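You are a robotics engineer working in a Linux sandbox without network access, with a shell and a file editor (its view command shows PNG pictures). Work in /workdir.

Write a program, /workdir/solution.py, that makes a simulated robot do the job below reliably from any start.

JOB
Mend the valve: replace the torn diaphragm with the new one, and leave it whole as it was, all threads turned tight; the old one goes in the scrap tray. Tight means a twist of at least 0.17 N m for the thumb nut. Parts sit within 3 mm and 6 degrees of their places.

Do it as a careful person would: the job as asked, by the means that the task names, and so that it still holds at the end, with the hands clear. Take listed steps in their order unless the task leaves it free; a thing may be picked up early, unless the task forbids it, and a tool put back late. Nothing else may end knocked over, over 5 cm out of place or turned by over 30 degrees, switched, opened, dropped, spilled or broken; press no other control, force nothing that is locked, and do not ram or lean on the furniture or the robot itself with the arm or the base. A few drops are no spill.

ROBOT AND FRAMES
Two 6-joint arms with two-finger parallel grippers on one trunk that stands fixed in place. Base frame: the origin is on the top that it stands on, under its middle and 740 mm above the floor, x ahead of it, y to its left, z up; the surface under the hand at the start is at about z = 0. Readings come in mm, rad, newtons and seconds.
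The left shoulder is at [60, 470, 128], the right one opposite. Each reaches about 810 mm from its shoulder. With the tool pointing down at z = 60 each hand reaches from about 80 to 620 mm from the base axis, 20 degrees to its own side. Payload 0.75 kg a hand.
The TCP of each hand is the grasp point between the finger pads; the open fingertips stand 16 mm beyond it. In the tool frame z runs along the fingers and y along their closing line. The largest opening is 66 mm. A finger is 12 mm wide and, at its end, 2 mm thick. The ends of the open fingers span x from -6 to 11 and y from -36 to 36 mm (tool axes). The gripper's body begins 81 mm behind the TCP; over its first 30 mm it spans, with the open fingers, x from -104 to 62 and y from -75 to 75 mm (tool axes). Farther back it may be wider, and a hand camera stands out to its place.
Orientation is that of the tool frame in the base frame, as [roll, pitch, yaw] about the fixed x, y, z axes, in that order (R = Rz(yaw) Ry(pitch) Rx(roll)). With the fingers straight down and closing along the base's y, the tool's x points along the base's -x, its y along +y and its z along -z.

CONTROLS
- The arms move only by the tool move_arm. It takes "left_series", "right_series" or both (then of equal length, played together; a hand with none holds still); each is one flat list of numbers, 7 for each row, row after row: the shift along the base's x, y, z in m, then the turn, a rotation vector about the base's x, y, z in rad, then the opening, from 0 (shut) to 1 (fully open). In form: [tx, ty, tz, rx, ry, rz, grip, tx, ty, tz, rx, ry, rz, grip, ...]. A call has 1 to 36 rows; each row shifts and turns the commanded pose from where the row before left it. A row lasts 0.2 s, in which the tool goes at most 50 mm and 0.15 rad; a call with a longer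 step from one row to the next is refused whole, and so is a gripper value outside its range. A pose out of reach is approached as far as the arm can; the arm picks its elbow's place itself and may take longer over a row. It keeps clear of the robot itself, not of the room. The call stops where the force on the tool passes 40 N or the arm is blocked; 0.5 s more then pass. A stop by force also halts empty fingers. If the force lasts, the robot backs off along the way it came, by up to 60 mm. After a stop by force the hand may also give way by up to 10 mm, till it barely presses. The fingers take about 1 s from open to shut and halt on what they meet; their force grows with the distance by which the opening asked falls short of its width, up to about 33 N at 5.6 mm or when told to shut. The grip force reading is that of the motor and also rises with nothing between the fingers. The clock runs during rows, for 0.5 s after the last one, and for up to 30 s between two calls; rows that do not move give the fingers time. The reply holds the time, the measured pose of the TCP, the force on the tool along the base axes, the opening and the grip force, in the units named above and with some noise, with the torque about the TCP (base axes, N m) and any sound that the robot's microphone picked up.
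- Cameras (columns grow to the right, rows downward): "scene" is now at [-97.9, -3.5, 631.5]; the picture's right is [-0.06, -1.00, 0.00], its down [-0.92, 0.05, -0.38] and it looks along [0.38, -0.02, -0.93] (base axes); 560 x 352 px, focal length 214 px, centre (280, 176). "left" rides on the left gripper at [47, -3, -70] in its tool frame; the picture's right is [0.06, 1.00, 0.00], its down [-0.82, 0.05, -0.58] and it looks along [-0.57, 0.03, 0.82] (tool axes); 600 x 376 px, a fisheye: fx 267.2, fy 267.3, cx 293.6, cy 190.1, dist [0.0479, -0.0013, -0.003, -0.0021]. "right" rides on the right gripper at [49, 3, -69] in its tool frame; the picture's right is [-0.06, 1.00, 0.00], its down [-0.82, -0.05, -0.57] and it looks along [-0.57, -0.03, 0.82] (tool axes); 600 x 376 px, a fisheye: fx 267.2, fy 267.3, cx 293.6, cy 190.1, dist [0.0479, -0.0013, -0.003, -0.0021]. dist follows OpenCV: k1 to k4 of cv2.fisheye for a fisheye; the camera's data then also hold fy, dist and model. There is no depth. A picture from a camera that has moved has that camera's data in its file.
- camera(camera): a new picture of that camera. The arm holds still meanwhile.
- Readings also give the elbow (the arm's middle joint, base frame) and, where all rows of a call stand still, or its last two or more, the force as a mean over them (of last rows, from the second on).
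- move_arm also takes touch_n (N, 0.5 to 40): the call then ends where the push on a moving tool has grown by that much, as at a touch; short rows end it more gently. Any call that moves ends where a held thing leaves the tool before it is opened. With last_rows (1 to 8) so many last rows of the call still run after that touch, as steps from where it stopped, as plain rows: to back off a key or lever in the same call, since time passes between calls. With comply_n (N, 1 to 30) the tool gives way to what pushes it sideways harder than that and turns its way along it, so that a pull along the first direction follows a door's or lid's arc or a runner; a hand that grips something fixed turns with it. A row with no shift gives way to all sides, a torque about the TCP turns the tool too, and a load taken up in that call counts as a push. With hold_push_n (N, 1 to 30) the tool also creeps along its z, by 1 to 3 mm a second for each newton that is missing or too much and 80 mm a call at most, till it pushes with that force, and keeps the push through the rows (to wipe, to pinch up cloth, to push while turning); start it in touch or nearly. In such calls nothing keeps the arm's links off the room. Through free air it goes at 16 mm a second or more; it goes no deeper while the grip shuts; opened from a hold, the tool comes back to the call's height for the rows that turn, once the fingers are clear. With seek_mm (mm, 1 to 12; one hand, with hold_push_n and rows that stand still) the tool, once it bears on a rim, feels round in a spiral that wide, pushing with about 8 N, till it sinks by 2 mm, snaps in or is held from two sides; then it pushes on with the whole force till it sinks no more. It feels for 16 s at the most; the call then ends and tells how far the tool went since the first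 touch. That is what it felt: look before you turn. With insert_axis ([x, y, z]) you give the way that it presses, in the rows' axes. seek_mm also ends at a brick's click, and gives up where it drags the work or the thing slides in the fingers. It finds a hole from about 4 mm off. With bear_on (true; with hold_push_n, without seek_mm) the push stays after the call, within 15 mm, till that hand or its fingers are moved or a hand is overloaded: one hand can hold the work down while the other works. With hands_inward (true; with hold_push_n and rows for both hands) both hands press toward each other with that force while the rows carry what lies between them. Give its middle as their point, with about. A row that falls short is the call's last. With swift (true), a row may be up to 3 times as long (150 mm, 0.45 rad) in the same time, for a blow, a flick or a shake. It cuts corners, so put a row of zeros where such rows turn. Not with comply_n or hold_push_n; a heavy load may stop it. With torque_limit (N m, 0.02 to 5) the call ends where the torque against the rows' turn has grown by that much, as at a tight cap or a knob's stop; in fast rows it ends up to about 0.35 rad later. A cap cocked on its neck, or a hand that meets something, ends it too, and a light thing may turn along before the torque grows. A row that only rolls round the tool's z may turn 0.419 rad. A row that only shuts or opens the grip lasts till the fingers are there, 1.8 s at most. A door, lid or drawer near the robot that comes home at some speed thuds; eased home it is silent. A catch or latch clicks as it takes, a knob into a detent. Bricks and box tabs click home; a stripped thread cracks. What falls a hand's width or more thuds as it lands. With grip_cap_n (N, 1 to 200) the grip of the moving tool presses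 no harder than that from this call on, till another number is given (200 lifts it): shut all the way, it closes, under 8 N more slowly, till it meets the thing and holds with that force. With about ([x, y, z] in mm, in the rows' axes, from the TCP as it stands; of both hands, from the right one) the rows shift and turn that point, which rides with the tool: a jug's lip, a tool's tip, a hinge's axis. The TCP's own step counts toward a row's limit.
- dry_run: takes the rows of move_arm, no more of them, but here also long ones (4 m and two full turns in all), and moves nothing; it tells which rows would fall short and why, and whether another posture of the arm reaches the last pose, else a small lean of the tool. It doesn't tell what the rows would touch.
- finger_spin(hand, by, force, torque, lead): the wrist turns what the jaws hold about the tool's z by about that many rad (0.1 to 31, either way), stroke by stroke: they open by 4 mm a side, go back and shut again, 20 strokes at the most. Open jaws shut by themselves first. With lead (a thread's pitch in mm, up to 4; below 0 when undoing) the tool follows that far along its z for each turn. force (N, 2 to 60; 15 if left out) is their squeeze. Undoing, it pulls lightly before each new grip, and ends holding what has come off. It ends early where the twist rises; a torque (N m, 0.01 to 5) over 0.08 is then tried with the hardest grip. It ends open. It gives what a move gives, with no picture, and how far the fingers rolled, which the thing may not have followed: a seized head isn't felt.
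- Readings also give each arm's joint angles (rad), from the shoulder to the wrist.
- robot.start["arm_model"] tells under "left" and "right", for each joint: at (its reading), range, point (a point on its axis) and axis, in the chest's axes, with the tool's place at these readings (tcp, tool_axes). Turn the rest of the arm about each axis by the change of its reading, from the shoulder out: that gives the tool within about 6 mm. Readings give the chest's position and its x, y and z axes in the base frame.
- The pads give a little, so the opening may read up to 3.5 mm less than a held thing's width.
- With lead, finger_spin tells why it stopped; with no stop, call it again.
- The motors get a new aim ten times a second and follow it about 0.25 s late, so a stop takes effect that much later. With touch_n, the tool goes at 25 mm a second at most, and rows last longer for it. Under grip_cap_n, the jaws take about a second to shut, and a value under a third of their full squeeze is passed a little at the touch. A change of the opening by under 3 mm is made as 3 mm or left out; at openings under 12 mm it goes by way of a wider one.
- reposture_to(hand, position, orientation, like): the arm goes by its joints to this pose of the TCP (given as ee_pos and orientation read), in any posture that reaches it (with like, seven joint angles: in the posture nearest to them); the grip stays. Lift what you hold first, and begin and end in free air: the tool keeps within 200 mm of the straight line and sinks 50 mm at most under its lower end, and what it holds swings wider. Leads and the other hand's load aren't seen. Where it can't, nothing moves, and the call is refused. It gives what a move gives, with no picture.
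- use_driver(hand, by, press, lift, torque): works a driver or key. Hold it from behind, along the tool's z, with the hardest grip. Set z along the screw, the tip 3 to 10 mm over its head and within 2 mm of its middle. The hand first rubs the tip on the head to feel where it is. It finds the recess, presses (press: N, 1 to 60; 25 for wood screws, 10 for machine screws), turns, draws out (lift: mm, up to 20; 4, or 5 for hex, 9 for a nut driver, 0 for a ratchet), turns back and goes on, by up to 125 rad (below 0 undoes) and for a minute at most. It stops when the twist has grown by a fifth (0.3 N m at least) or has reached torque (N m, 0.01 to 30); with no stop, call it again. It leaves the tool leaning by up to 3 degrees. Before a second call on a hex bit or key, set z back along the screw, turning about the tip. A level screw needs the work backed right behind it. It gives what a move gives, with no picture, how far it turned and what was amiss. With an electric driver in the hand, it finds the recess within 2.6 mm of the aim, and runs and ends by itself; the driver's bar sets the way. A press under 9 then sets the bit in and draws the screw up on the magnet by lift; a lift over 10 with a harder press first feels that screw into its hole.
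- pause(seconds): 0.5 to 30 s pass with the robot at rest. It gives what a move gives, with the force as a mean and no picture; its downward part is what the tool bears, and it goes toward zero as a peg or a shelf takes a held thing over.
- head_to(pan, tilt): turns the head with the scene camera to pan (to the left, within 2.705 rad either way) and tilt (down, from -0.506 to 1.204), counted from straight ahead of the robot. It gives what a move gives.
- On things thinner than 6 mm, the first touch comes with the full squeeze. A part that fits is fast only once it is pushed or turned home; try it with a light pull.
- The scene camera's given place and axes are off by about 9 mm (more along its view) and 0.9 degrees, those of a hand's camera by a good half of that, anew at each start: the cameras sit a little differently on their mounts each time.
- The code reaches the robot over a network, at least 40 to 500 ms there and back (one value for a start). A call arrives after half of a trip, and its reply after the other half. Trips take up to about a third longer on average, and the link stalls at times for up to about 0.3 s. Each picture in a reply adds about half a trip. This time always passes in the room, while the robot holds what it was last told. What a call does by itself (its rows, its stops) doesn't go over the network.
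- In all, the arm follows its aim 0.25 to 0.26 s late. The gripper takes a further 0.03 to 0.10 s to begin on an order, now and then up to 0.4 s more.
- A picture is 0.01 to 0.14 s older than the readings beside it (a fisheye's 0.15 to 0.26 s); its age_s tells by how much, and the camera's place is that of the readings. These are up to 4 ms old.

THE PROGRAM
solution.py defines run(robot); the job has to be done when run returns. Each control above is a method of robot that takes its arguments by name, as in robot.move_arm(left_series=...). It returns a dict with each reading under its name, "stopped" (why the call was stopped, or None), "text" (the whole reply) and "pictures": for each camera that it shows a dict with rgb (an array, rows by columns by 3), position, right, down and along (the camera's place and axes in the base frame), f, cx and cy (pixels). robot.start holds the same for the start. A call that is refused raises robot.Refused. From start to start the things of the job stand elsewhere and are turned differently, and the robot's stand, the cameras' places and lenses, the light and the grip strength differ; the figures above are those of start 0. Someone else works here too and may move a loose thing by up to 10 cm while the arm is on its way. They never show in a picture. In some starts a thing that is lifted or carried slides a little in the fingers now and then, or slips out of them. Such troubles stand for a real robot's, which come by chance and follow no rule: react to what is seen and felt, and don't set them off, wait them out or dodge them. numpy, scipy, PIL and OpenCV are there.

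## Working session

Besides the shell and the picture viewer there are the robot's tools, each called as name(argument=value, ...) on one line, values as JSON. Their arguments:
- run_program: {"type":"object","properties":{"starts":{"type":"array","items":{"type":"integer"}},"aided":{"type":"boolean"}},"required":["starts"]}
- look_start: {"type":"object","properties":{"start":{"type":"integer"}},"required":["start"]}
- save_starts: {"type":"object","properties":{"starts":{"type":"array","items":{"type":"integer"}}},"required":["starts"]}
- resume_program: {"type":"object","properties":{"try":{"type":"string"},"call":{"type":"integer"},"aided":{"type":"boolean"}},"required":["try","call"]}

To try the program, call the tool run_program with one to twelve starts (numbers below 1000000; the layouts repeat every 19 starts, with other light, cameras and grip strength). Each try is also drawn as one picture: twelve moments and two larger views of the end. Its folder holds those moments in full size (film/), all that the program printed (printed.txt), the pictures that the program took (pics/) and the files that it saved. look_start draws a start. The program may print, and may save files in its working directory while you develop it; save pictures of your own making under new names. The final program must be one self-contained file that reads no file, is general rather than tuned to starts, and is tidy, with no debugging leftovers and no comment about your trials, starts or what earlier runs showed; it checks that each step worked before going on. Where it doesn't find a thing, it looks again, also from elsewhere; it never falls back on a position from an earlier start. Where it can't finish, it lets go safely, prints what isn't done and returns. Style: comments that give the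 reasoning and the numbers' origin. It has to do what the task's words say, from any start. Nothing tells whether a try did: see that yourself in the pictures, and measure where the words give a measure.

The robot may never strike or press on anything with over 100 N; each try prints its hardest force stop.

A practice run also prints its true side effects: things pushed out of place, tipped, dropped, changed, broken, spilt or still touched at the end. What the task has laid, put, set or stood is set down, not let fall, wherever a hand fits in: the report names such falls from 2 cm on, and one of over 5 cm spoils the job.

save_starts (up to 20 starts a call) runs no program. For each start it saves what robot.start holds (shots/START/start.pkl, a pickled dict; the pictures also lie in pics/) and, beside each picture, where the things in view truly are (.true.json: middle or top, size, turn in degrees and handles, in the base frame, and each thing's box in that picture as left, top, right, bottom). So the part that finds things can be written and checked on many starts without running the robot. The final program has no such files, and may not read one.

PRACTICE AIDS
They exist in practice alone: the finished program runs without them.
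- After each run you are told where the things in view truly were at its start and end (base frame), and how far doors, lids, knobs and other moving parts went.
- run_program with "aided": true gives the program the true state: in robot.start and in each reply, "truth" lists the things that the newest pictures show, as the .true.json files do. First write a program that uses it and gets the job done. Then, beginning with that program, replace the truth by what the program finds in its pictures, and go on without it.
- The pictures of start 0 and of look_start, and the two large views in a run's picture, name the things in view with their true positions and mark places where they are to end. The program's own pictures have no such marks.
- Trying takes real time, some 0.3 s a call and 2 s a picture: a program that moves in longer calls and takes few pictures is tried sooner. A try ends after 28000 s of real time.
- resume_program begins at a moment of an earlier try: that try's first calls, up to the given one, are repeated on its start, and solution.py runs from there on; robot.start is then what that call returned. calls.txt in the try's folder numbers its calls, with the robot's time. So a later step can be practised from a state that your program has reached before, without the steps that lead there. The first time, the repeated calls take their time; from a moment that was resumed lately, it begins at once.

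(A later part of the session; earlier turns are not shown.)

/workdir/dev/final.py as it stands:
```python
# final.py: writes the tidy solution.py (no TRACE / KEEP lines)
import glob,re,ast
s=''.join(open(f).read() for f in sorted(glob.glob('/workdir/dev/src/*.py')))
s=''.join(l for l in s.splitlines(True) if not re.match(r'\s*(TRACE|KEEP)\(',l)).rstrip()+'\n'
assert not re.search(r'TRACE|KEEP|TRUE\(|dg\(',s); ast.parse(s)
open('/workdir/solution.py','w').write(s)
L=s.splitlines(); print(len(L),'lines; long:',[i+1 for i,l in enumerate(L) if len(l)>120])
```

```bash
cd /workdir/dev; ls; diff -r src src_v9 && echo same; wc -l src/*
```

```text
base0.py
build.sh
cases.pkl
dbg.py
dr.py
e1.py
e2.py
e3.py
e4.py
e5.py
ed.py
final.py
final_v8.py
fit1.py
fit2.py
fit3.py
fit4.py
kin.py
lib.py
lint.py
mont.py
mv.py
off.py
plot1.py
raw.py
res.py
res14_8.py
resume.py
seats.pkl
slips.py
src
src_v1
src_v2
src_v3
src_v4
src_v5
src_v6
src_v7
src_v8
src_v9
st.py
t1.py
t10.py
t11.py
t12.py
t13.py
t14.py
t15.py
t16.py
t17.py
t18.py
t19.py
t2.py
t20.py
t21.py
t22.py
t23.py
t24.py
t25.py
t26.py
t27.sh
t28.py
t29.py
t3.py
t30.py
t31.py
t32.py
t33.py
t34.py
t35.py
t36.py
t37.py
t38.py
t39.py
t4.py
t40.py
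t41.py
t42.py
t43.py
t44.py
t45.py
t46.py
t47.py
t48.py
t49.py
t5.py
t50.py
t6.py
t7.py
t8.py
t9.py
tr.sh
vis0.py
when.py
x0.py
x1.py
x10.py
x2.py
x3.py
x4.py
x5.py
x6.py
x7.py
x8.py
x9.py
same
    10 src/00_head.py
   143 src/10_geom.py
   254 src/20_vision.py
   246 src/30_shapes.py
   271 src/40_arm.py
   513 src/50_bench.py
   207 src/60_handling.py
   355 src/70_job.py
  1999 total
```

```bash
cd /workdir/dev; python3 final.py; python3 lint.py; wc /workdir/solution.py; sed -n 1,420p /workdir/solution.py
```

```text
1974 lines; long: []
unused def run
unused local outline {'eye'}
unused return mate
unused return persist
 1974 12328 98183 /workdir/solution.py
"""Mend the sprinkler valve.

Undo the four thumb nuts, lift off the bonnet and the spring, put the torn diaphragm in the scrap tray,
put in the new one, and build the valve up again with every nut tight.

Everything is found by laying the outlines of simple shapes on the edges in pictures. The arms' readings
are off by millimetres and degrees, so the valve, which is screwed down, also serves as the landmark from
which each hand's camera tells where that hand truly is. Each step looks at what it has done; a part that
has slipped or been moved is searched for, stood upright and taken again.
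"""
import contextlib
import functools
import itertools

import cv2
import numpy as np
from scipy.ndimage import gaussian_filter1d
from scipy.spatial import ConvexHull
from scipy.spatial.transform import Rotation


class Trouble(Exception):
    """A step did not work."""


class NoWay(Trouble):
    """The hand cannot get to a pose."""


# ------------------------------------------------------------------ poses
# A pose is a 4 x 4 matrix in mm; a twist is a shift followed by a rotation vector.

DEG = np.pi / 180
inv = np.linalg.inv
norm = np.linalg.norm


def pose(shift=(0, 0, 0), turn=(0, 0, 0)):
    m = np.eye(4)
    m[:3, :3] = cv2.Rodrigues(np.array(turn, float))[0]
    m[:3, 3] = shift
    return m


def frame(origin, axes):
    return pose(origin, Rotation.from_matrix(axes).as_rotvec())


def turn_of(m):
    return Rotation.from_matrix(m[:3, :3]).as_rotvec()


def between(a, b):
    """The twist, in the parent's axes and about a's origin, that takes pose a to pose b."""
    return np.r_[b[:3, 3] - a[:3, 3], turn_of(b[:3, :3] @ a[:3, :3].T)]


def moved(m, twist):
    out = pose(turn=twist[3:]) @ m
    out[:3, 3] = m[:3, 3] + twist[:3]
    return out


def raised(m, by):
    return pose((0, 0, by)) @ m


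def backed(tool, rise):
    """The tool, drawn back along its fingers till it is this much higher."""
    return tool @ pose((0, 0, rise / tool[2, 2]))


def at_height(m, z):
    return raised(m, z - m[2, 3])


def apply(m, points):
    return np.asarray(points, float) @ m[:3, :3].T + m[:3, 3]


def upright(x, y, z=0.0, yaw=0.0):
    return pose((x, y, z), (0, 0, yaw))


def yaw_of(m):
    """The heading, taken from the y axis so that it serves parts and the tool alike."""
    return np.arctan2(-m[0, 1], m[1, 1])


def tilt_of(m):
    return np.arccos(np.clip(m[2, 2], -1, 1))


def wrap(angle, period=2 * np.pi):
    return (angle + period / 2) % period - period / 2


def tipped(yaw, tilt):
    return upright(0, 0, 0, yaw) @ pose(turn=(0, tilt, 0))


def pointing_down(point, yaw, lean=0.0):
    """The tool pose whose camera looks toward yaw; lean swings the fingertips that way."""
    return pose(point) @ tipped(yaw, np.pi - lean)


class Solid:
    """A convex body, for telling what hides what and what would bump into what."""

    def __init__(self, corners):
        self.corners = np.array(corners, float)
        self.planes = np.unique(ConvexHull(self.corners).equations.round(5), axis=0)

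    def entry(self, eye, points, margin=0.0):
        """How far (0 to 1) along each line from eye to a point the body is met; inf if not."""
        start = self.planes[:, :3] @ eye + self.planes[:, 3] - margin
        slope = (points - eye) @ self.planes[:, :3].T + 1e-9
        cross = -start / slope
        enter = np.where(slope < 0, cross, 0).max(1)
        leave = np.where(slope > 0, cross, 1).min(1)
        return np.where(enter < leave, enter, np.inf)

    def gap(self, corners):
        """The widest gap between one of the faces and a body with these corners; negative if there is none."""
        return (corners @ self.planes[:, :3].T + self.planes[:, 3]).min(0).max()


def gaps_between(own, others):
    """The gaps between some solids and those of the others that are near; each is given with its place."""
    corners = np.vstack([apply(place, solid.corners) for place, solid in own])
    gaps = [100.0]
    for there, other in others:
        back = inv(there)
        if other.gap(apply(back, corners)) < 25:
            gaps += [max(other.gap(apply(back @ place, solid.corners)),
                         solid.gap(apply(inv(place) @ there, other.corners))) for place, solid in own]
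    return np.array(gaps)


def corners_of(shape, place):
    return apply(place, np.vstack([solid.corners for solid in shape.solids]))


def drum(radius, foot, top, x=0.0, y=0.0):
    angles = np.arange(16) * np.pi / 8
    return Solid([(x + radius * np.cos(a), y + radius * np.sin(a), z)
                  for a in angles for z in (foot, top)])


def block(xs, ys, zs):
    return Solid(list(itertools.product(xs, ys, zs)))


# ----------------------------------------------------------------- seeing

YELLOW, GREEN, BLUE, RED, WOOD, PAPER, LIGHT, STRIPED, BROWN = range(9)


def ramp(value, low, high):
    return np.clip((value - low) / (high - low), 0, 1)


class View:
    """A picture, its lens, and the pose that its camera is believed to have."""

    def __init__(self, data):
        self.pose = frame(data["position"], np.array([data["right"], data["down"], data["along"]]).T)
        self.focal = np.array([data["f"], data.get("fy", data["f"])])
        self.centre = np.array([data["cx"], data["cy"]])
        self.dist = data.get("dist")
        self.size = np.array(data["rgb"].shape[1::-1])
        self.fingers, self.hiding = [], []  # (pose in the camera's frame, solid) of what is in the way

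        # The grey bench fills much of every picture, so it is the white balance: it becomes 1, 1, 1.
        rgb = data["rgb"].astype(np.float32)
        sample = cv2.blur(rgb, (5, 5))[::4, ::4].reshape(-1, 3) + 1
        if self.dist is not None:
            sample = sample[:len(sample) // 2]
        grey = sample[(sample.min(1) > 0.7 * sample.max(1))
                      & (sample.mean(1) > 0.5 * np.percentile(sample.mean(1), 90))]
        rgb /= np.median(grey if len(grey) else sample, axis=0)

        # Plain colour differences place an edge without bias ...
        r, g, b = cv2.split(rgb)
        self.shades = [r + 0.3 * g - 1.3 * b, 2 * g - 1.3 * r - 0.7 * b, b - r, (r - g) / (r + 0.1), r - b,
                       np.maximum(r, 0.7), (r + g + b) / 3]
        # ... and ratios, which shadows leave alone, tell what a pixel belongs to (0 to 1). Yellowness
        # and redness are 0.40 and 0.13 on brass, 0.25 and 0.22 on wood, 0.09 and 0.05 on the paper.
        r, g, b = cv2.split(cv2.GaussianBlur(rgb, (0, 0), 0.8))
        most = np.maximum(np.maximum(r, g), b) + 0.1
        yellowness, redness = (np.minimum(r, g) - b) / most, (r - np.maximum(g, b)) / most
        brass = ramp(yellowness - abs(redness), 0.1, 0.2)
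        self.classes = [brass,
                        ramp((g - np.maximum(r, b)) / most, 0.06, 0.18),
                        ramp((b - np.maximum(r, g)) / most, 0.15, 0.3),
                        ramp(redness, 0.3, 0.45),
                        ramp(np.minimum(yellowness, redness), 0.07, 0.12) * (1 - brass),
                        ramp((r - b) / most, 0.04, 0.08) * ramp(redness, 0.14, 0.1) * ramp(r, 0.95, 1.1),
                        ramp((r + g + b) / 3, 0.25, 0.8)]
        # Bright steel is as grey as the bench. Its narrow streaks tell it, where a plain edge has none.
        light, disc = (r + g + b) / 3, cv2.getStructuringElement(cv2.MORPH_ELLIPSE, (9, 9))
        streaks = cv2.morphologyEx(light, cv2.MORPH_CLOSE, disc) - cv2.morphologyEx(light, cv2.MORPH_OPEN, disc)
        steel = ramp(streaks - np.median(streaks), 0.04, 0.12) * (1 - np.max(self.classes[:WOOD], axis=0))
        # Old rubber has the hue of wood, and has to stand out against the red tray as well.
        self.shades += [steel, 4 * np.clip(np.minimum(yellowness, redness), 0, 0.2)]
        self.classes += [steel, self.classes[WOOD]]
        self.bare = (abs(r - b) + abs(r - g) < 0.2 * most) & (g > 0.5) & (self.classes[PAPER] < 0.5)

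    def bend(self, angle):
        return np.polyval(np.r_[self.dist[::-1], 1], angle ** 2)

    def project(self, points):
        """Points in the camera's frame to pixels."""
        if self.dist is None:
            return points[..., :2] / np.maximum(points[..., 2:], 1) * self.focal + self.centre
        radius = np.hypot(points[..., :1], points[..., 1:2]) + 1e-9
        angle = np.arctan2(radius, points[..., 2:])
        return points[..., :2] / radius * angle * self.bend(np.minimum(angle, 1.3)) * self.focal + self.centre

    def pixels(self, points):
        return self.project(apply(inv(self.pose), points))

    def on_level(self, pixels, z):
        """Where the rays through these pixels meet the height z."""
        flat = (np.asarray(pixels, float) - self.centre) / self.focal
        radius = norm(flat, axis=-1, keepdims=True) + 1e-9
        angle = np.arctan(radius)
        if self.dist is not None:
            for _ in range(6):
                angle = radius / self.bend(angle)
        rays = np.concatenate([flat / radius * np.sin(angle), np.cos(angle)], -1) @ self.pose[:3, :3].T
        return self.pose[:3, 3] + rays * (z - self.pose[2, 3]) / np.minimum(rays[..., 2:], -0.01)

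    def inside(self, pixels, border=4):
        within = ((pixels > border) & (pixels < self.size - 1 - border)).all(-1)
        if self.dist is not None:  # the fisheye's circle ends 1.17 focal lengths out
            within &= norm((pixels - self.centre) / self.focal, axis=-1) < 1.12
        return within

    def clear(self, points):
        """Which points of the camera's frame lie in the picture and not behind the hand or its load."""
        seen = self.inside(self.project(points))
        for place, solid in self.hiding:
            back = inv(place)
            seen &= np.isinf(solid.entry(back[:3, 3], apply(back, points), 1.0))
        return seen


def blobs(mask, least):
    """The pixels of each patch in a mask, largest first."""
    count, labels, stats, _ = cv2.connectedComponentsWithStats(mask.astype(np.uint8))
    order = sorted(range(1, count), key=lambda i: -stats[i, cv2.CC_STAT_AREA])
    return [np.argwhere(labels == i)[:, ::-1] for i in order if stats[i, cv2.CC_STAT_AREA] >= least]


def sample(layers, colours, pixels):
    """For each edge point (row), the layer of its colour at several pixels (columns)."""
    out = np.zeros(pixels.shape[:2], np.float32)
    for colour in np.unique(colours):
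        rows = colours == colour
        out[rows] = cv2.remap(layers[int(colour)], pixels[rows].astype(np.float32), None,
                              cv2.INTER_LINEAR, borderMode=cv2.BORDER_REPLICATE)
    return out


# An outline is an array with one row for each edge point: its place, the edge's direction,
# the direction in which its colour fades, and that colour.

def ring(eye, centre, radius, colour, side="all", fades=1, count=36):
    """A level circle; side picks the part that faces the eye (front; near, if squarely) or faces away."""
    angles = np.arange(count) * 2 * np.pi / count
    out = np.c_[np.cos(angles), np.sin(angles), np.zeros(count)]
    points = centre + radius * out
    facing = ((eye - points) * out).sum(1) / norm(eye - points, axis=1)
    keep = {"all": facing < 2, "near": facing > 0.25, "front": facing > 0, "far": facing < 0}[side]
    return np.c_[points, np.cross((0, 0, 1), out), fades * out, np.full(count, colour)][keep]


def line(a, b, fades, colour, count):
    a, b = np.array(a, float), np.array(b, float)
    points = a + (b - a) * (np.arange(count)[:, None] + 0.5) / count
    return np.c_[points, np.tile(np.r_[(b - a) / norm(b - a), fades, colour], (count, 1))]


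def flanks(eye, x, y, radius, foot, top, colour, fades=1, count=5):
    """The two sides of an upright cylinder's silhouette."""
    away = np.hypot(eye[0] - x, eye[1] - y)
    if away < 1.3 * radius:
        return np.zeros((0, 10))
    rows = []
    for way in (1, -1):
        angle = np.arctan2(eye[1] - y, eye[0] - x) + way * np.arccos(radius / away)
        out = np.array([np.cos(angle), np.sin(angle), 0])
        rows.append(line((x, y, foot) + radius * out, (x, y, top) + radius * out, fades * out, colour, count))
    return np.vstack(rows)


def silhouette(eye, radius, foot, top, colour, count=36):
    """The border of an upright cylinder, from wherever it is seen."""
    return np.vstack([ring(eye, (0, 0, top), radius, colour, "far" if eye[2] > top else "front", count=count),
                      ring(eye, (0, 0, foot), radius, colour, "far" if eye[2] < foot else "front", count=count),
                      flanks(eye, 0, 0, radius, foot, top, colour, count=int((top - foot) / 3))])


def visible_outline(view, shape, place):
    """The outline points of a shape at this place (base frame) that the view can see."""
    to_camera = inv(view.pose) @ place
    eye = inv(to_camera)[:3, 3]
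    outline = shape.outline(eye)
    seen = view.clear(apply(to_camera, outline[:, :3]))
    for solid in shape.solids:  # shrunk a little, or a body would hide its own edges
        seen &= np.isinf(solid.entry(eye, outline[:, :3], -0.4))
    return outline[seen]


def in_picture(view, outline, to_camera):
    """The outline's pixels, and its normals in the picture, pointing where the colour fades."""
    pixels, ahead, aside = (view.project(apply(to_camera, outline[:, :3] + 0.1 * step))
                            for step in (0, outline[:, 3:6], outline[:, 6:9]))
    normals = (ahead - pixels)[:, ::-1] * (1, -1)
    normals /= norm(normals, axis=1, keepdims=True) + 1e-12
    return pixels, normals * np.sign((normals * (aside - pixels)).sum(1, keepdims=True))


def find_edges(view, outline, to_camera, reach):
    """For each outline point, the steepest fade of its colour within reach pixels along the normal."""
    pixels, normals = in_picture(view, outline, to_camera)
    steps = np.arange(-reach - 1.5, reach + 1.6, 0.5)
    profile = sample(view.shades, outline[:, 9], pixels[:, None] + normals[:, None] * steps[:, None])
    fade = -2 * gaussian_filter1d(profile, 1.4, axis=1, order=1, mode="nearest")
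    best = fade[:, 3:-3].argmax(1) + 3
    before, peak, after = (fade[np.arange(len(best)), best + k] for k in (-1, 0, 1))
    found = (peak >= before) & (peak >= after) & (peak > 0.05)  # the grain makes up to 0.04 a pixel
    offset = steps[best] + 0.25 * (before - after) / np.minimum(before - 2 * peak + after, -1e-6)
    return found, (pixels + normals * offset[:, None])[found], normals[found]


def contrast(view, outline, pixels, normals, width):
    """How well the colours change across the outline (-1 to 1), for each column of trial pixels."""
    step = width * normals[:, None]
    return (sample(view.classes, outline[:, 9], pixels - step)
            - sample(view.classes, outline[:, 9], pixels + step)).mean(0)


def search(view, shape, guess, reach, yaws=(0.0,)):
    """Slide a shape over the level at which it is guessed; give the place where its colours fit best."""
    steps = np.linspace(-reach, reach, 2 * min(12, int(reach)) + 1)
    shifts = np.array([(x, y, 0) for x in steps for y in steps])
    best, best_score = guess, 0.0
    for yaw in yaws:
        place = moved(guess, np.r_[0, 0, 0, 0, 0, yaw])
        outline = visible_outline(view, shape, place)
        if len(outline) < 8:
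            continue
        _, normals = in_picture(view, outline, inv(view.pose) @ place)
        trials = view.pixels(apply(place, outline[:, :3])[:, None] + shifts)
        score = contrast(view, outline, trials, normals, 2) + contrast(view, outline, trials, normals, 5)
        score -= 0.002 * norm(shifts, axis=1)  # of places that fit alike, the nearest
        if score.max() > best_score:
            best, best_score = pose(shifts[score.argmax()]) @ place, score.max()
    return best


def refine(sightings, twist, spread, reach):
    """Robust Gauss-Newton steps that lay outlines on the edges found near them.

    sightings holds (view, outline, twist -> pose in the camera's frame); spread is how far each
    entry of the twist is expected to lie from zero. Gives the twist and the share of points that fit.
    """
    edges = [find_edges(view, outline, to_camera(twist), reach) for view, outline, to_camera in sightings]

    def misfit(t):
        return np.concatenate([((view.project(apply(to_camera(t), outline[found, :3])) - pixels) * normals).sum(1)
                               for (view, outline, to_camera), (found, pixels, normals) in zip(sightings, edges)])

    error = misfit(twist)
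    slopes = np.array([(misfit(twist + 1e-3 * step) - error) * 1e3 for step in np.diag(spread)]).T
    step = np.zeros(len(twist))
    for scale in np.geomspace(reach / 2, max(0.35, reach / 6), 6):
        # Neighbouring edge points err together, so each counts as if good to 0.7 pixel only.
        weighted = slopes.T / (1 + ((error + slopes @ step) / scale) ** 2) / max(0.7, scale) ** 2
        step = -np.linalg.solve(weighted @ slopes + np.eye(len(twist)), weighted @ error + twist / spread)
    twist = twist + step * spread
    view, outline, to_camera = sightings[0]
    rough = 1.0 if outline[0, 9] == STRIPED else 0.45  # mm by which a coil, or a knurl, departs from its outline
    tolerance = max(0.9, rough * view.focal[0] / norm(to_camera(twist)[:3, 3]))
    return twist, (abs(misfit(twist)) < tolerance).sum() / sum(len(outline) for _, outline, _ in sightings)


def fit(views, shape, guess, spread, reaches=(6, 4, 3, 2)):
    """The place of a shape near the guess, and the share of its visible outline that is found there."""
    spread = np.array(spread, float)
    twist, share = np.zeros(6), 0.0
    for reach in reaches:
        sightings = [(view, visible_outline(view, shape, moved(guess, twist)),
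                      lambda t, back=inv(view.pose): back @ moved(guess, t)) for view in views]
        sightings = [sighting for sighting in sightings if len(sighting[1]) >= 12]
        if not sightings:
            return guess, 0.0
        twist, share = refine(sightings, twist, spread, reach)
    return moved(guess, twist), share


def best_first(fits):
    return sorted(fits, key=lambda place_and_share: -place_and_share[1])


# ----------------------------------------------------------------- shapes
# Sizes in mm, measured by fitting these outlines to hand camera pictures from several sides.

STUDS = [(42.0, 42.0), (-42.0, -42.0), (42.0, -42.0), (-42.0, 42.0)]  # crosswise, as a flange is done up
BODY_TOP = 70.0
NUT_SEAT = 78.0
STUD_TOP = 91.0
TIPS = 16.0  # the fingertips stand this far beyond the TCP
WIDEST = 66.0
SIDES = np.array([(1, 0, 0), (0, 1, 0), (-1, 0, 0), (0, -1, 0)])


def finger_outline(opening):
```

```bash
sed -n 420,930p /workdir/solution.py
```

```text
def finger_outline(opening):
    """Three straight edges of each finger in the tool frame: its end, its far side and its back."""
    rows = []
    for way in (1, -1):
        def at(x, out, z):
            return x, way * (opening / 2 + out), z
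        rows += [line(at(6.5, 0.07, 16.2), at(-0.5, -0.04, 15.9), (0, way, 0), LIGHT, 8),
                 line(at(-2.0, 0.15, 13.9), at(-23.0, 6.1, -44.5), (0, way, 0), LIGHT, 24),
                 line(at(9.0, 3.3, 13.15), at(15.3, 16.7, -17.65), (-1, -way, 0), LIGHT, 20)]
    return np.vstack(rows)


@functools.lru_cache(maxsize=None)
def finger_solids(opening):
    blade = [(-1.3, 0, 16), (8.3, 0, 16), (-1.3, 2, 16), (8.4, 2, 16), (-28, 7.5, -58), (35, 7.5, -58),
             (-10, 21, -27), (17, 21, -27), (-28, 34, -58), (30, 34, -58)]
    knuckle = list(itertools.product((15, 34), (6, 36), (-62, -36)))
    return [Solid([(x, way * (opening / 2 + out), z) for x, out, z in corners])
            for way in (1, -1) for corners in (blade, knuckle)]


def square(eye, half, foot, top, colour, fades=1, corner=6):
    """The silhouette of a square slab: the lower edge of the sides that show, else the upper one."""
    rows = []
    if eye[2] < foot:
        foot, top = top, foot
    for out in SIDES:
        middle = half * out + (0, 0, foot if eye @ out > half else top)
        along = (half - corner) * np.cross(out, (0, 0, 1))
        rows.append(line(middle - along, middle + along, fades * out, colour, 20))
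    return np.vstack(rows)


# A shape's origin is the middle of its foot. period is the turn after which it looks the same (0 if
# it is round), and middle the height about which its colour lies. The pads take it grip_height above
# its foot, where it has this width. rests are the tilts, in degrees, at which it can lie on a level top.

class Nut:
    name, colour, period, middle, rests = "thumb nut", YELLOW, 0, 10.0, (0, 47, 90, 180)
    radius, height, grip_height, width = 12.4, 15.0, 10.0, 23.0
    solids = [drum(radius, 5, height), drum(7, 0, 5)]

    @staticmethod
    def outline(eye):
        # Brass on brass shows no edge, so each part's border counts only where the other is not behind it.
        head, collar = silhouette(eye, 12.4, 5, 15, YELLOW, 48), silhouette(eye, 7, 0, 5, YELLOW, 24)
        rows = [own[np.isinf(other.entry(eye, 2 * own[:, :3] - eye, 0.5))]
                for own, other in zip((collar, head), Nut.solids)]
        if eye[2] - 10 > 0.4 * norm(eye[:2]):
            rows.append(ring(eye, (0, 0, 15), 3.0, YELLOW, fades=-1, count=18))
        elif 10 - eye[2] > 0.4 * norm(eye[:2]):  # in the collar, the bore turns dark only 0.9 mm down
            rows.append(ring(eye, eye * (0.9, 0.9, 0) / -eye[2], 3.25, YELLOW, fades=-1, count=18))
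        return np.vstack(rows)


class Bonnet:
    name, colour, period, middle, rests = "bonnet", GREEN, 90 * DEG, 8.0, (0, 121)
    radius, height, grip_height, width = 76.0, 72.0, 50.0, 29.5
    solids = [block((-54, 54), (-54, 54), (0, 8)), drum(24, 8, 34), drum(15, 34, height)]

    @staticmethod
    def outline(eye):
        return np.vstack([square(eye, 54, 0.3, 7.8, GREEN), ring(eye, (0, 0, 45.4), 15, YELLOW, "near"),
                          ring(eye, (0, 0, 60.4), 15, YELLOW, "near", -1)])


class Spring:
    name, colour, period, middle, rests = "spring", STRIPED, 0, 13.0, (0, 90)
    radius, height, grip_height, width = 11.0, 26.0, 14.0, 20.0
    solids = [drum(10.7, 0.5, 25.5)]

    @staticmethod
    def outline(eye):
        return silhouette(eye, 10.4, 1.1, 24.9, STRIPED)


class NewDiaphragm:
    name, colour, period, middle, rests = "new diaphragm", BLUE, 0, 3.0, (0, 140, 180)
    radius, height, grip_height, width = 29.0, 24.0, 13.0, 14.0
    solids = [drum(radius, 0, 6), drum(7, 6, height)]

    @classmethod
    def outline(cls, eye):
        face, back = (6, 2) if eye[2] > 3 else (0, 4)
        return np.vstack([ring(eye, (0, 0, face), 28.65, cls.colour, "far", count=60),
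                          ring(eye, (0, 0, back), 28.65, cls.colour, "front", count=60),
                          ring(eye, (0, 0, 6), 7, cls.colour, "front", -1, 24),
                          ring(eye, (0, 0, 24), 7, LIGHT, "far", count=24)])


class TornDiaphragm(NewDiaphragm):
    name, colour = "torn diaphragm", BROWN


class Tray:
    name, colour, period = "scrap tray", RED, 90 * DEG
    radius, height, floor = 85.0, 22.0, 4.0
    solids = [Solid(apply(upright(0, 0, 0, k * period), block((54, 60), (-60, 60), (0, 22)).corners))
              for k, period in enumerate([period] * 4)]

    @staticmethod
    def outline(eye):
        return square(eye, 59.8, 0, 22, RED, corner=12)


class Leaflet:
    """An A3 sheet on an easel; its origin is the middle of the sheet's foot, and it leans toward x."""

    name, colour = "leaflet", PAPER
    solids = [Solid([(x, y, z) for x, z in ((0, 0), (135, 265), (138, 0)) for y in (-210, 210)]),
              block((0, 193), (-210, 210), (0, 3))]
    # Points on the lower part of the sheet: on bare paper, and on its two large drawings.
    blank = [(135 * k, y, 265 * k) for k in (0.06, 0.38) for y in (-170, -130, -90, -50, -20, 70, 160)]
    drawings = [(135 * k, y, 265 * k) for k in (0.2, 0.27) for y in (-145, -125, -105, 15, 30, 45)]

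    @staticmethod
    def outline(eye):
        return np.vstack([line((0, -205, 0), (0, 205, 0), (-1, 0, 0), PAPER, 40)]
                         + [line((0, 210 * way, 0), (68, 210 * way, 133), (0, way, 0), PAPER, 20) for way in (1, -1)])


class Body:
    """The valve's body, its pipes (along y) and the board that they are screwed to."""

    pipes = block((-28, 28), (-134, 134), (11, 62))
    solids = [block((-54, 54), (-54, 54), (58, BODY_TOP)), pipes, block((-50, 50), (-130, 130), (0, 11)),
              *(drum(2.9, BODY_TOP, STUD_TOP, x, y) for x, y in STUDS)]

    @staticmethod
    def outline(eye):
        rows = [square(eye, 54, 57.8, 69.7, LIGHT, -1)]
        for out in SIDES:
            middle, along = (50, 130, 0) * out, (45, 120, 0) * np.cross(out, (0, 0, 1))
            # Where the board's side shows, its upper and lower edge can't be told apart.
            if (eye - middle) @ out < 8:
                rows.append(line(middle - along + (0, 0, 11), middle + along + (0, 0, 11), out, WOOD, 24))
        for x, y in STUDS:
            rows += [flanks(eye, x, y, 2.9, 72, 85, LIGHT, count=8),
                     ring(eye, (x, y, STUD_TOP), 2.2, LIGHT, "far", count=16),
                     ring(eye, (x, y, BODY_TOP), 2.9, LIGHT, "near", count=16)]
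        return np.vstack(rows)


class Stand:
    """The robot's own fixed parts: the arms' feet, and the camera's mast, which leans back."""

    solids = [drum(47, 0, 68), drum(32, 68, 124),
              Solid([(x + dx, y, z) for x, z in ((0, 124), (-150, 500)) for dx in (-18, 18) for y in (-16, 16)]),
              *(solid for y in (470, -470) for solid in (drum(108, 0, 18, 60, y), drum(75, 18, 150, 60, y),
                                                         block((-150, 0), (y - 55, y + 55), (0, 60))))]


class Assembly:
    """Several shapes, each at its place in a common frame."""

    def __init__(self, members):
        self.members = members
        self.solids = [Solid(apply(place, solid.corners)) for shape, place in members for solid in shape.solids]

    def outline(self, eye):
        rows = []
        for shape, place in self.members:
            own = shape.outline(apply(inv(place), eye))
            turn = place[:3, :3].T
            rows.append(np.c_[apply(place, own[:, :3]), own[:, 3:6] @ turn, own[:, 6:9] @ turn, own[:, 9]])
        return np.vstack(rows)


class Valve(Assembly):
    name, colour, period, radius = "valve", GREEN, 180 * DEG, 76.0

    def __init__(self):
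        super().__init__([(Body, np.eye(4)), (Bonnet, upright(0, 0, BODY_TOP))]
                         + [(Nut, upright(x, y, NUT_SEAT)) for x, y in STUDS])


def sightings(view, shape, level, spread=(10, 10, 3, 0.005, 0.005, 0.1)):
    """Every place where the shape stands on the bench, with its share of fitting edges, best first.

    level is about the height at which its colour shows. The leaflet's drawings have the same colours,
    but not the size and the perspective that the real things would have there.
    """
    found = []
    for blob in blobs(view.classes[shape.colour] > 0.5, 10)[:12]:
        middle = view.on_level(blob.mean(0), level)
        if norm(middle) < 700:
            yaws = np.arange(0, shape.period + DEG, 6 * DEG)
            guess = search(view, shape, upright(*middle[:2]), min(24, shape.radius), yaws)
            found.append(fit([view], shape, guess, spread, (8, 6, 4, 3, 2)))
    return best_first(found)


def leaflet_sightings(view):
    """The same for the leaflet: any straight border of paper may be its foot, from either corner on."""
    def paper(place, points):
        pixels = view.pixels(apply(place, points))
        return (sample(view.classes, np.array([PAPER]), pixels[None])[0] * view.inside(pixels)).mean()

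    found = []
    for border in cv2.findContours((view.classes[PAPER] > 0.5).astype(np.uint8), cv2.RETR_LIST,
                                   cv2.CHAIN_APPROX_SIMPLE)[-2]:
        corners = view.on_level(cv2.approxPolyDP(border, 2, True)[:, 0], 0)
        for a, b in zip(corners, np.roll(corners, 1, 0)):
            if 70 < norm(b - a) < 480 and norm(a) < 750:
                yaw = np.arctan2(a[0] - b[0], b[1] - a[1])
                for end, way in ((a, 1), (b, -1)):
                    guess = upright(*end, yaw) @ pose((0, 210 * way, 0))
                    place, share = fit([view], Leaflet, guess, (30, 30, 10, 0.02, 0.02, 0.1), (10, 8, 6, 4, 3))
                    share *= len(visible_outline(view, Leaflet, place)) / len(Leaflet.outline(None))
                    found.append((place, share * (paper(place, Leaflet.blank) - paper(place, Leaflet.drawings))))
    return best_first(found)


def best_of(found, least_share):
    return found[0][0] if found and found[0][1] > least_share else None


def mount_from_fingers(shots, given):
    """The camera's true pose in the tool frame, from pictures of the fingers at known openings."""
    steps = np.arange(-16, 16.1, 2)
    shifts = np.array(list(itertools.product(steps, repeat=3)))
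    score = 0
    for opening, view in shots:
        outline = finger_outline(opening)
        _, normals = in_picture(view, outline, inv(given))
        trials = view.project(apply(inv(given), outline[:, None, :3] - shifts))
        score = score + contrast(view, outline, trials, normals, 3) + contrast(view, outline, trials, normals, 6)
    twist = np.r_[shifts[score.argmax()], 0, 0, 0]
    sightings = [(view, finger_outline(opening), lambda t: inv(moved(given, t))) for opening, view in shots]
    for reach in (8, 5, 3, 2):
        twist, share = refine(sightings, twist, np.array([5, 5, 5, 0.01, 0.01, 0.01]), reach)
    return moved(given, twist), share


# -------------------------------------------------------------------- arms

JOINTS = [0, 1, 3, 4, 5, 6]  # the third of the seven readings is a fixed joint
# Friction, from creeping each joint to and fro (rad): how far the command must lead before the
# joint follows, and how far off it lands once it has broken loose.
SLACK = np.array([3, 10, 6, 4, 5, 3]) * 1e-3
SCATTER = np.array([1, 3, 1.6, 2.5, 2.5, 2]) * 1e-3
FRICTION = 7.0  # N, the most of it that shows in the force on a free hand
STILL = np.zeros(6)
UP = np.eye(6)[2]
FINE = np.array([0.5, 0.5, 1.2, 0.7 * DEG, 0.7 * DEG, 0.7 * DEG])
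WRIST = (0, 0, -200)  # in the tool frame
LIMB = 303.0  # the length of the upper arm, and of the forearm
STRETCH = 2 * LIMB - 18  # from shoulder to wrist, with the elbow still a little bent
MOST_LEAN = 42 * DEG  # at 50 degrees the hand's housing would be down at the fingertips' level
MOST_ROLL = 170 * DEG  # the last joint's stop comes at 175 degrees


class Arm:
    """One arm. Its poses are true ones: the readings plus the errors that its camera has shown."""

    def __init__(self, robot, side):
        self.robot, self.side, self.reading = robot, side, robot.start
        model = robot.start["arm_model"][side]
        chest = frame(robot.start["chest position"], np.array(robot.start["chest axes"]).T)
        self.zero = np.array(model["at"])[JOINTS]
        self.limits = np.array(model["range"])[JOINTS]
        self.points = apply(chest, model["point"])[JOINTS]
        axes = np.array(model["axis"])[JOINTS] @ chest[:3, :3].T
        self.axes = axes / norm(axes, axis=1, keepdims=True)
        self.zero_tool = chest @ frame(model["tcp"], np.array(model["tool_axes"]).T)
        self.shoulder = self.points[1]
        self.roll_sense = -np.sign(self.axes[5] @ self.zero_tool[:3, 2])  # the arms mirror each other
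        self.given_mount = inv(self.read_pose()) @ View(robot.start["pictures"][side]).pose
        self.mount = self.given_mount
        self.fixes = []  # (joint readings, true tool pose) from each good look at the valve
        self.joint_error = np.zeros(6)
        self.stand_error = np.zeros(6)
        self.local_error = np.zeros(6)  # what the nearest fix showed beyond these two
        self.opening = WIDEST
        self.load, self.hold = None, None  # the thing in the fingers, and its pose in the tool frame
        self.lead = np.zeros(6)  # where in its slack each joint's command is thought to be
        self.joints = self.zero
        # The robot starts commanded straight down and sags by under a degree from there.
        self.commanded_axis = np.array([0.0, 0.0, -1.0])
        self.note(robot.start)

    def read(self, name):
        return np.array(self.reading[f"{self.side}_{name}"], float)

    @property
    def width(self):
        return float(self.read("width"))

    @property
    def fell_short(self):
        return "out of reach" in self.reading.get("text", "")

    def read_pose(self):
        return pose(self.read("ee_pos"), Rotation.from_euler("xyz", self.read("orientation")).as_rotvec())

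    def note(self, reply):
        self.reading = reply
        self.joints = self.solve(self.read_pose(), self.read("joint angles")[JOINTS])
        axis = self.read_pose()[:3, 2]
        if reply.get("stopped") or self.fell_short or norm(axis - self.commanded_axis) > 0.08:
            self.commanded_axis, self.lead = axis, np.zeros(6)  # a stop makes the measured pose the commanded one
        return reply.get("stopped")

    def chain(self, joints):
        """The tool's pose and the Jacobian at these joint angles."""
        link, axes, points = np.eye(4), [], []
        for axis, point, angle in zip(self.axes, self.points, joints - self.zero):
            axes.append(link[:3, :3] @ axis)
            points.append(apply(link, point))
            link = link @ pose(point, axis * angle) @ pose(-point)
        tool = link @ self.zero_tool
        return tool, np.c_[np.cross(axes, tool[:3, 3] - points), axes].T

    def solve(self, target, joints):
        """The joint angles near these that give the pose, or come closest to it."""
        weight = np.array([1, 1, 1, 200, 200, 200])
        for _ in range(40):
            tool, jacobian = self.chain(joints)
            error, jacobian = between(tool, target) * weight, jacobian * weight[:, None]
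            if norm(error) < 0.01:
                break
            step = np.linalg.solve(jacobian.T @ jacobian + 20 * np.eye(6), jacobian.T @ error)
            joints = joints + step / max(1, abs(step).max() / 0.4)
        return joints

    def modelled(self, joints):
        return moved(self.chain(joints + self.joint_error)[0], self.stand_error)

    @property
    def tool(self):
        return moved(self.modelled(self.joints), self.local_error)

    def learn(self, true_tool):
        """Fit an offset of each joint and a shift of the stand to all the fixes so far."""
        self.fixes = [fix for fix in self.fixes if norm(fix[0] - self.joints) > 0.1] + [(self.joints, true_tool)]
        expected = np.array([0.03, 0.02, 0.02, 0.05, 0.05, 0.05, 15, 15, 5])
        noise = np.array([0.7, 0.7, 0.7, 0.005, 0.005, 0.005])
        for _ in range(2):
            errors = np.r_[self.joint_error, self.stand_error[:3]]
            slopes = [np.c_[self.chain(joints + self.joint_error)[1], np.eye(6, 3)] / noise[:, None]
                      for joints, _ in self.fixes]
            misfits = [between(self.modelled(joints), tool) / noise for joints, tool in self.fixes]
            errors += np.linalg.lstsq(np.vstack(slopes + [np.diag(1 / expected)]),
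                                      np.concatenate(misfits + [-errors / expected]), rcond=None)[0]
            self.joint_error, self.stand_error = errors[:6], np.r_[errors[6:], 0, 0, 0]
        self.recall(self.joints)

    def recall(self, joints):
        if self.fixes:
            joints, tool = min(self.fixes, key=lambda fix: norm((fix[0] - joints) * (3, 3, 3, 1, 1, 1)))
            self.local_error = between(self.modelled(joints), tool)

    def bearing(self, point):
        return np.arctan2(point[1] - self.shoulder[1], point[0] - self.shoulder[0])

    def heading(self, tool):
        """The tool's yaw, counted so that it is continuous over the wrist's range."""
        bearing = self.bearing(apply(tool, WRIST))
        return bearing + wrap(yaw_of(tool) - bearing)

    def posture(self, target):
        """The joint readings at which the tool would truly be at the target."""
        bearing = self.bearing(apply(target, WRIST))
        waist = self.zero[0] + self.axes[0, 2] * wrap(bearing - self.bearing(apply(self.zero_tool, WRIST)))
        roll = self.roll_sense * (self.heading(target) - bearing)
        target = moved(target, -self.stand_error - self.local_error)
        return self.solve(target, np.array([waist, 0.3, 1.3, 0, 1.4, roll])) - self.joint_error

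    def forearm(self, tool):
        """The frame at the wrist whose x points away from the elbow."""
        wrist = apply(tool, WRIST)
        arm = wrist - self.shoulder
        slope = np.arccos(min(norm(arm) / (2 * LIMB), 1)) - np.arctan2(arm[2], norm(arm[:2]))
        return pose(wrist) @ tipped(self.bearing(wrist), slope)

    def within_reach(self, target):
        """The pose, drawn in toward the shoulder as far as the arm's length needs."""
        arm = apply(target, WRIST) - self.shoulder - self.stand_error[:3]
        excess = 1 - np.sqrt(max(STRETCH ** 2 - arm[2] ** 2, 0)) / norm(arm[:2])
        return pose(-max(excess, 0) * arm * (1, 1, 0)) @ target

    def reaches(self, target, spare=0):
        arm = apply(target, WRIST) - self.shoulder - self.stand_error[:3]
        if norm(arm) > STRETCH - spare or norm(arm[:2]) < 170 or np.pi - tilt_of(target) > MOST_LEAN + 2 * DEG:
            return False
        joints = self.posture(target)  # a straight wrist would make the forearm whirl round
        return joints[4] > 0.35 and (abs(joints - self.limits.mean(1)) < np.ptp(self.limits, 1) / 2 - 0.2).all()

    def path(self, start, end, pace):
        """Poses along a straight line, pace mm and at most the allowed 0.15 rad apart.

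        The fingers' direction takes the shortest way, so that the wrist stays within reach.
        """
        swing = np.cross(start[:3, 2], end[:3, 2])
        swing *= np.arctan2(norm(swing), start[:3, 2] @ end[:3, 2]) / (norm(swing) + 1e-12)
        spin = self.heading(start) - self.heading(end)
        spin += wrap(yaw_of(inv(start) @ pose(turn=-swing) @ end) - spin)
        way = np.r_[(end - start)[:3, 3], swing]
        count = int(max(norm(way[:3]) / pace, (abs(spin) + norm(swing)) / 0.145)) + 1
        return [moved(start, way * k) @ upright(0, 0, 0, spin * k) for k in np.linspace(0, 1, count + 1)]

    def series(self, twists):
        rows = [np.r_[twist[:3] / 1000, twist[3:], self.opening / WIDEST] for twist in twists]
        return {f"{self.side}_series": np.concatenate(rows).tolist()}

    def is_barred(self, stops):
        """Whether the robot would halt on the way through these poses, so as not to meet itself."""
        stops, twists = [self.read_pose()] + [self.chain(self.posture(stop))[0] for stop in stops], []
        for start, end in zip(stops, stops[1:]):
            path = self.path(start, end, 150)
            path = path[:-1:len(path) // 4 + 1] + [end]  # a call takes 36 rows, which may be long ones here
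            twists += [between(a, b) for a, b in zip(path, path[1:])]
        try:
            return "robot's body" in self.robot.dry_run(**self.series(twists))["text"]
        except self.robot.Refused:
            return True

    def play(self, twists, **options):
        """One move_arm call with a row for each twist; gives the reason if it was stopped."""
        for twist in twists:
            self.commanded_axis = apply(pose(turn=twist[3:]), self.commanded_axis)
        try:
            stopped = self.note(self.robot.move_arm(**self.series(twists), **options))
        except self.robot.Refused as refusal:
            raise Trouble(f"a move was refused: {refusal}") from refusal
        if self.load:
            self.load.place = self.tool @ self.hold
            if self.width < 3 or "left the tool" in (stopped or ""):
                thing, self.load = self.load, None
                thing.lose()
                raise Trouble(f"the {thing.shape.name} slipped out of the fingers")
        return stopped

    def grip(self, opening):
        self.opening = opening
        self.play([STILL] * 2)
        return self.width

    def roll(self, angle, step=0.41, **options):
        """Let the fingers get to their opening, then turn the last joint alone, anticlockwise seen from above."""
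        count, before = int(abs(angle) / step) + 1, self.read_pose()
        stopped = self.play([STILL] + [np.r_[0, 0, 0, -self.commanded_axis * angle / count]] * count, **options)
        if self.opening and not stopped:  # a free hand that wobbles shows how far off the axis was
            wobble, chord = complex(*(self.read_pose() - before)[:2, 2]), 1 - np.exp(-1j * angle)
            off = wobble * chord.conjugate() / (abs(chord) ** 2 + 0.5)
            self.commanded_axis = self.commanded_axis + (off.real, off.imag, 0)
            self.commanded_axis /= norm(self.commanded_axis)
        return stopped

    def shift(self, change, pace):
        """Move the command by these joint angles, along a straight line, pace mm a row."""
        path = self.path(self.chain(self.joints)[0], self.chain(self.joints + change)[0], pace)
        twists = [between(a, b) for a, b in zip(path, path[1:])] + [STILL]  # pictures are 0.26 s old
        self.lead = np.clip(self.lead + change, -SLACK, SLACK)
        return any(self.play(twists[first:first + 36]) for first in range(0, len(twists), 36))

    def past_slack(self, change, chosen):
        return change + 0.7 * (np.sign(change) * SLACK - self.lead) * chosen

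    def go(self, target, pace=30):
        change = self.posture(target) - self.joints
        if self.shift(self.past_slack(change, abs(change) > SLACK), pace):
            raise Trouble(f"the {self.side} arm was stopped: {self.reading['stopped']}")

    def settle(self, target, tolerance=FINE, tries=12):
        """Nudge the tool onto the target, moving only those joints that help more than they scatter."""
        for attempt in range(tries + 1):
            error = between(self.tool, target) / tolerance
            if abs(error).max() < 1 or attempt == tries or (attempt and self.fell_short):
                break
            jacobian = self.chain(self.joints)[1] / tolerance[:, None]
            plans = []
            for chosen in np.array(list(itertools.product((False, True), repeat=6))[1:]):
                change = np.zeros(6)
                change[chosen] = np.linalg.lstsq(jacobian[:, chosen], error, rcond=None)[0]
                cost = ((error - jacobian @ change) ** 2).sum() + 0.5 * ((jacobian * SCATTER)[:, chosen] ** 2).sum()
                plans.append((cost, self.past_slack(change, chosen)))
            stopped = self.shift(min(plans, key=lambda plan: plan[0])[1], 10)
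            if stopped or norm(self.read("wrist_force")) > FRICTION + 5:  # the hand bears on something
                break

    def lower(self, free, most):
        """Sink by most mm, or till something bears the hand once it has sunk by free mm.

        The shoulder is about level with the work, so turning it alone moves the fingers straight
        down, while the other joints stay stuck where they were settled.
        """
        top, force = self.tool[2, 3], min(self.read("wrist_force")[2], FRICTION)
        for _ in range(int(most / 2) + 10):
            sunk, push = top - self.tool[2, 3], self.read("wrist_force")[2] - force
            # Taking up the shoulder's friction reads as about 5 N.
            if sunk > most or push > (9 if sunk > free else 22):
                break
            if self.shift(np.eye(6)[1] * -2 / self.chain(self.joints)[1][2, 1], 10):
                break

    def look(self):
        view = View(self.robot.camera(camera=self.side)["pictures"][self.side])
        view.pose = self.tool @ self.mount
        view.fingers = view.hiding = [(inv(self.mount), solid) for solid in finger_solids(round(self.width))]
        return view


# ------------------------------------------------------------------- bench

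# The hand behind the fingers, in the tool frame: rail, housing, camera and wrist.
HAND = [block((-30, 30), (-75, 75), (-111, -81)), block((-104, 62), (-40, 40), (-150, -90)),
        block((25, 76), (-25, 25), (-120, -55)), block((-35, 35), (-35, 35), (-235, -111))]
FOREARM = block((-LIMB, 0), (-35, 35), (-30, 30))
TOP = block((-1000, 1000), (-1000, 1000), (-100, 0))
OVERSIZE = 1.5  # two solids together are about this much larger than life
```

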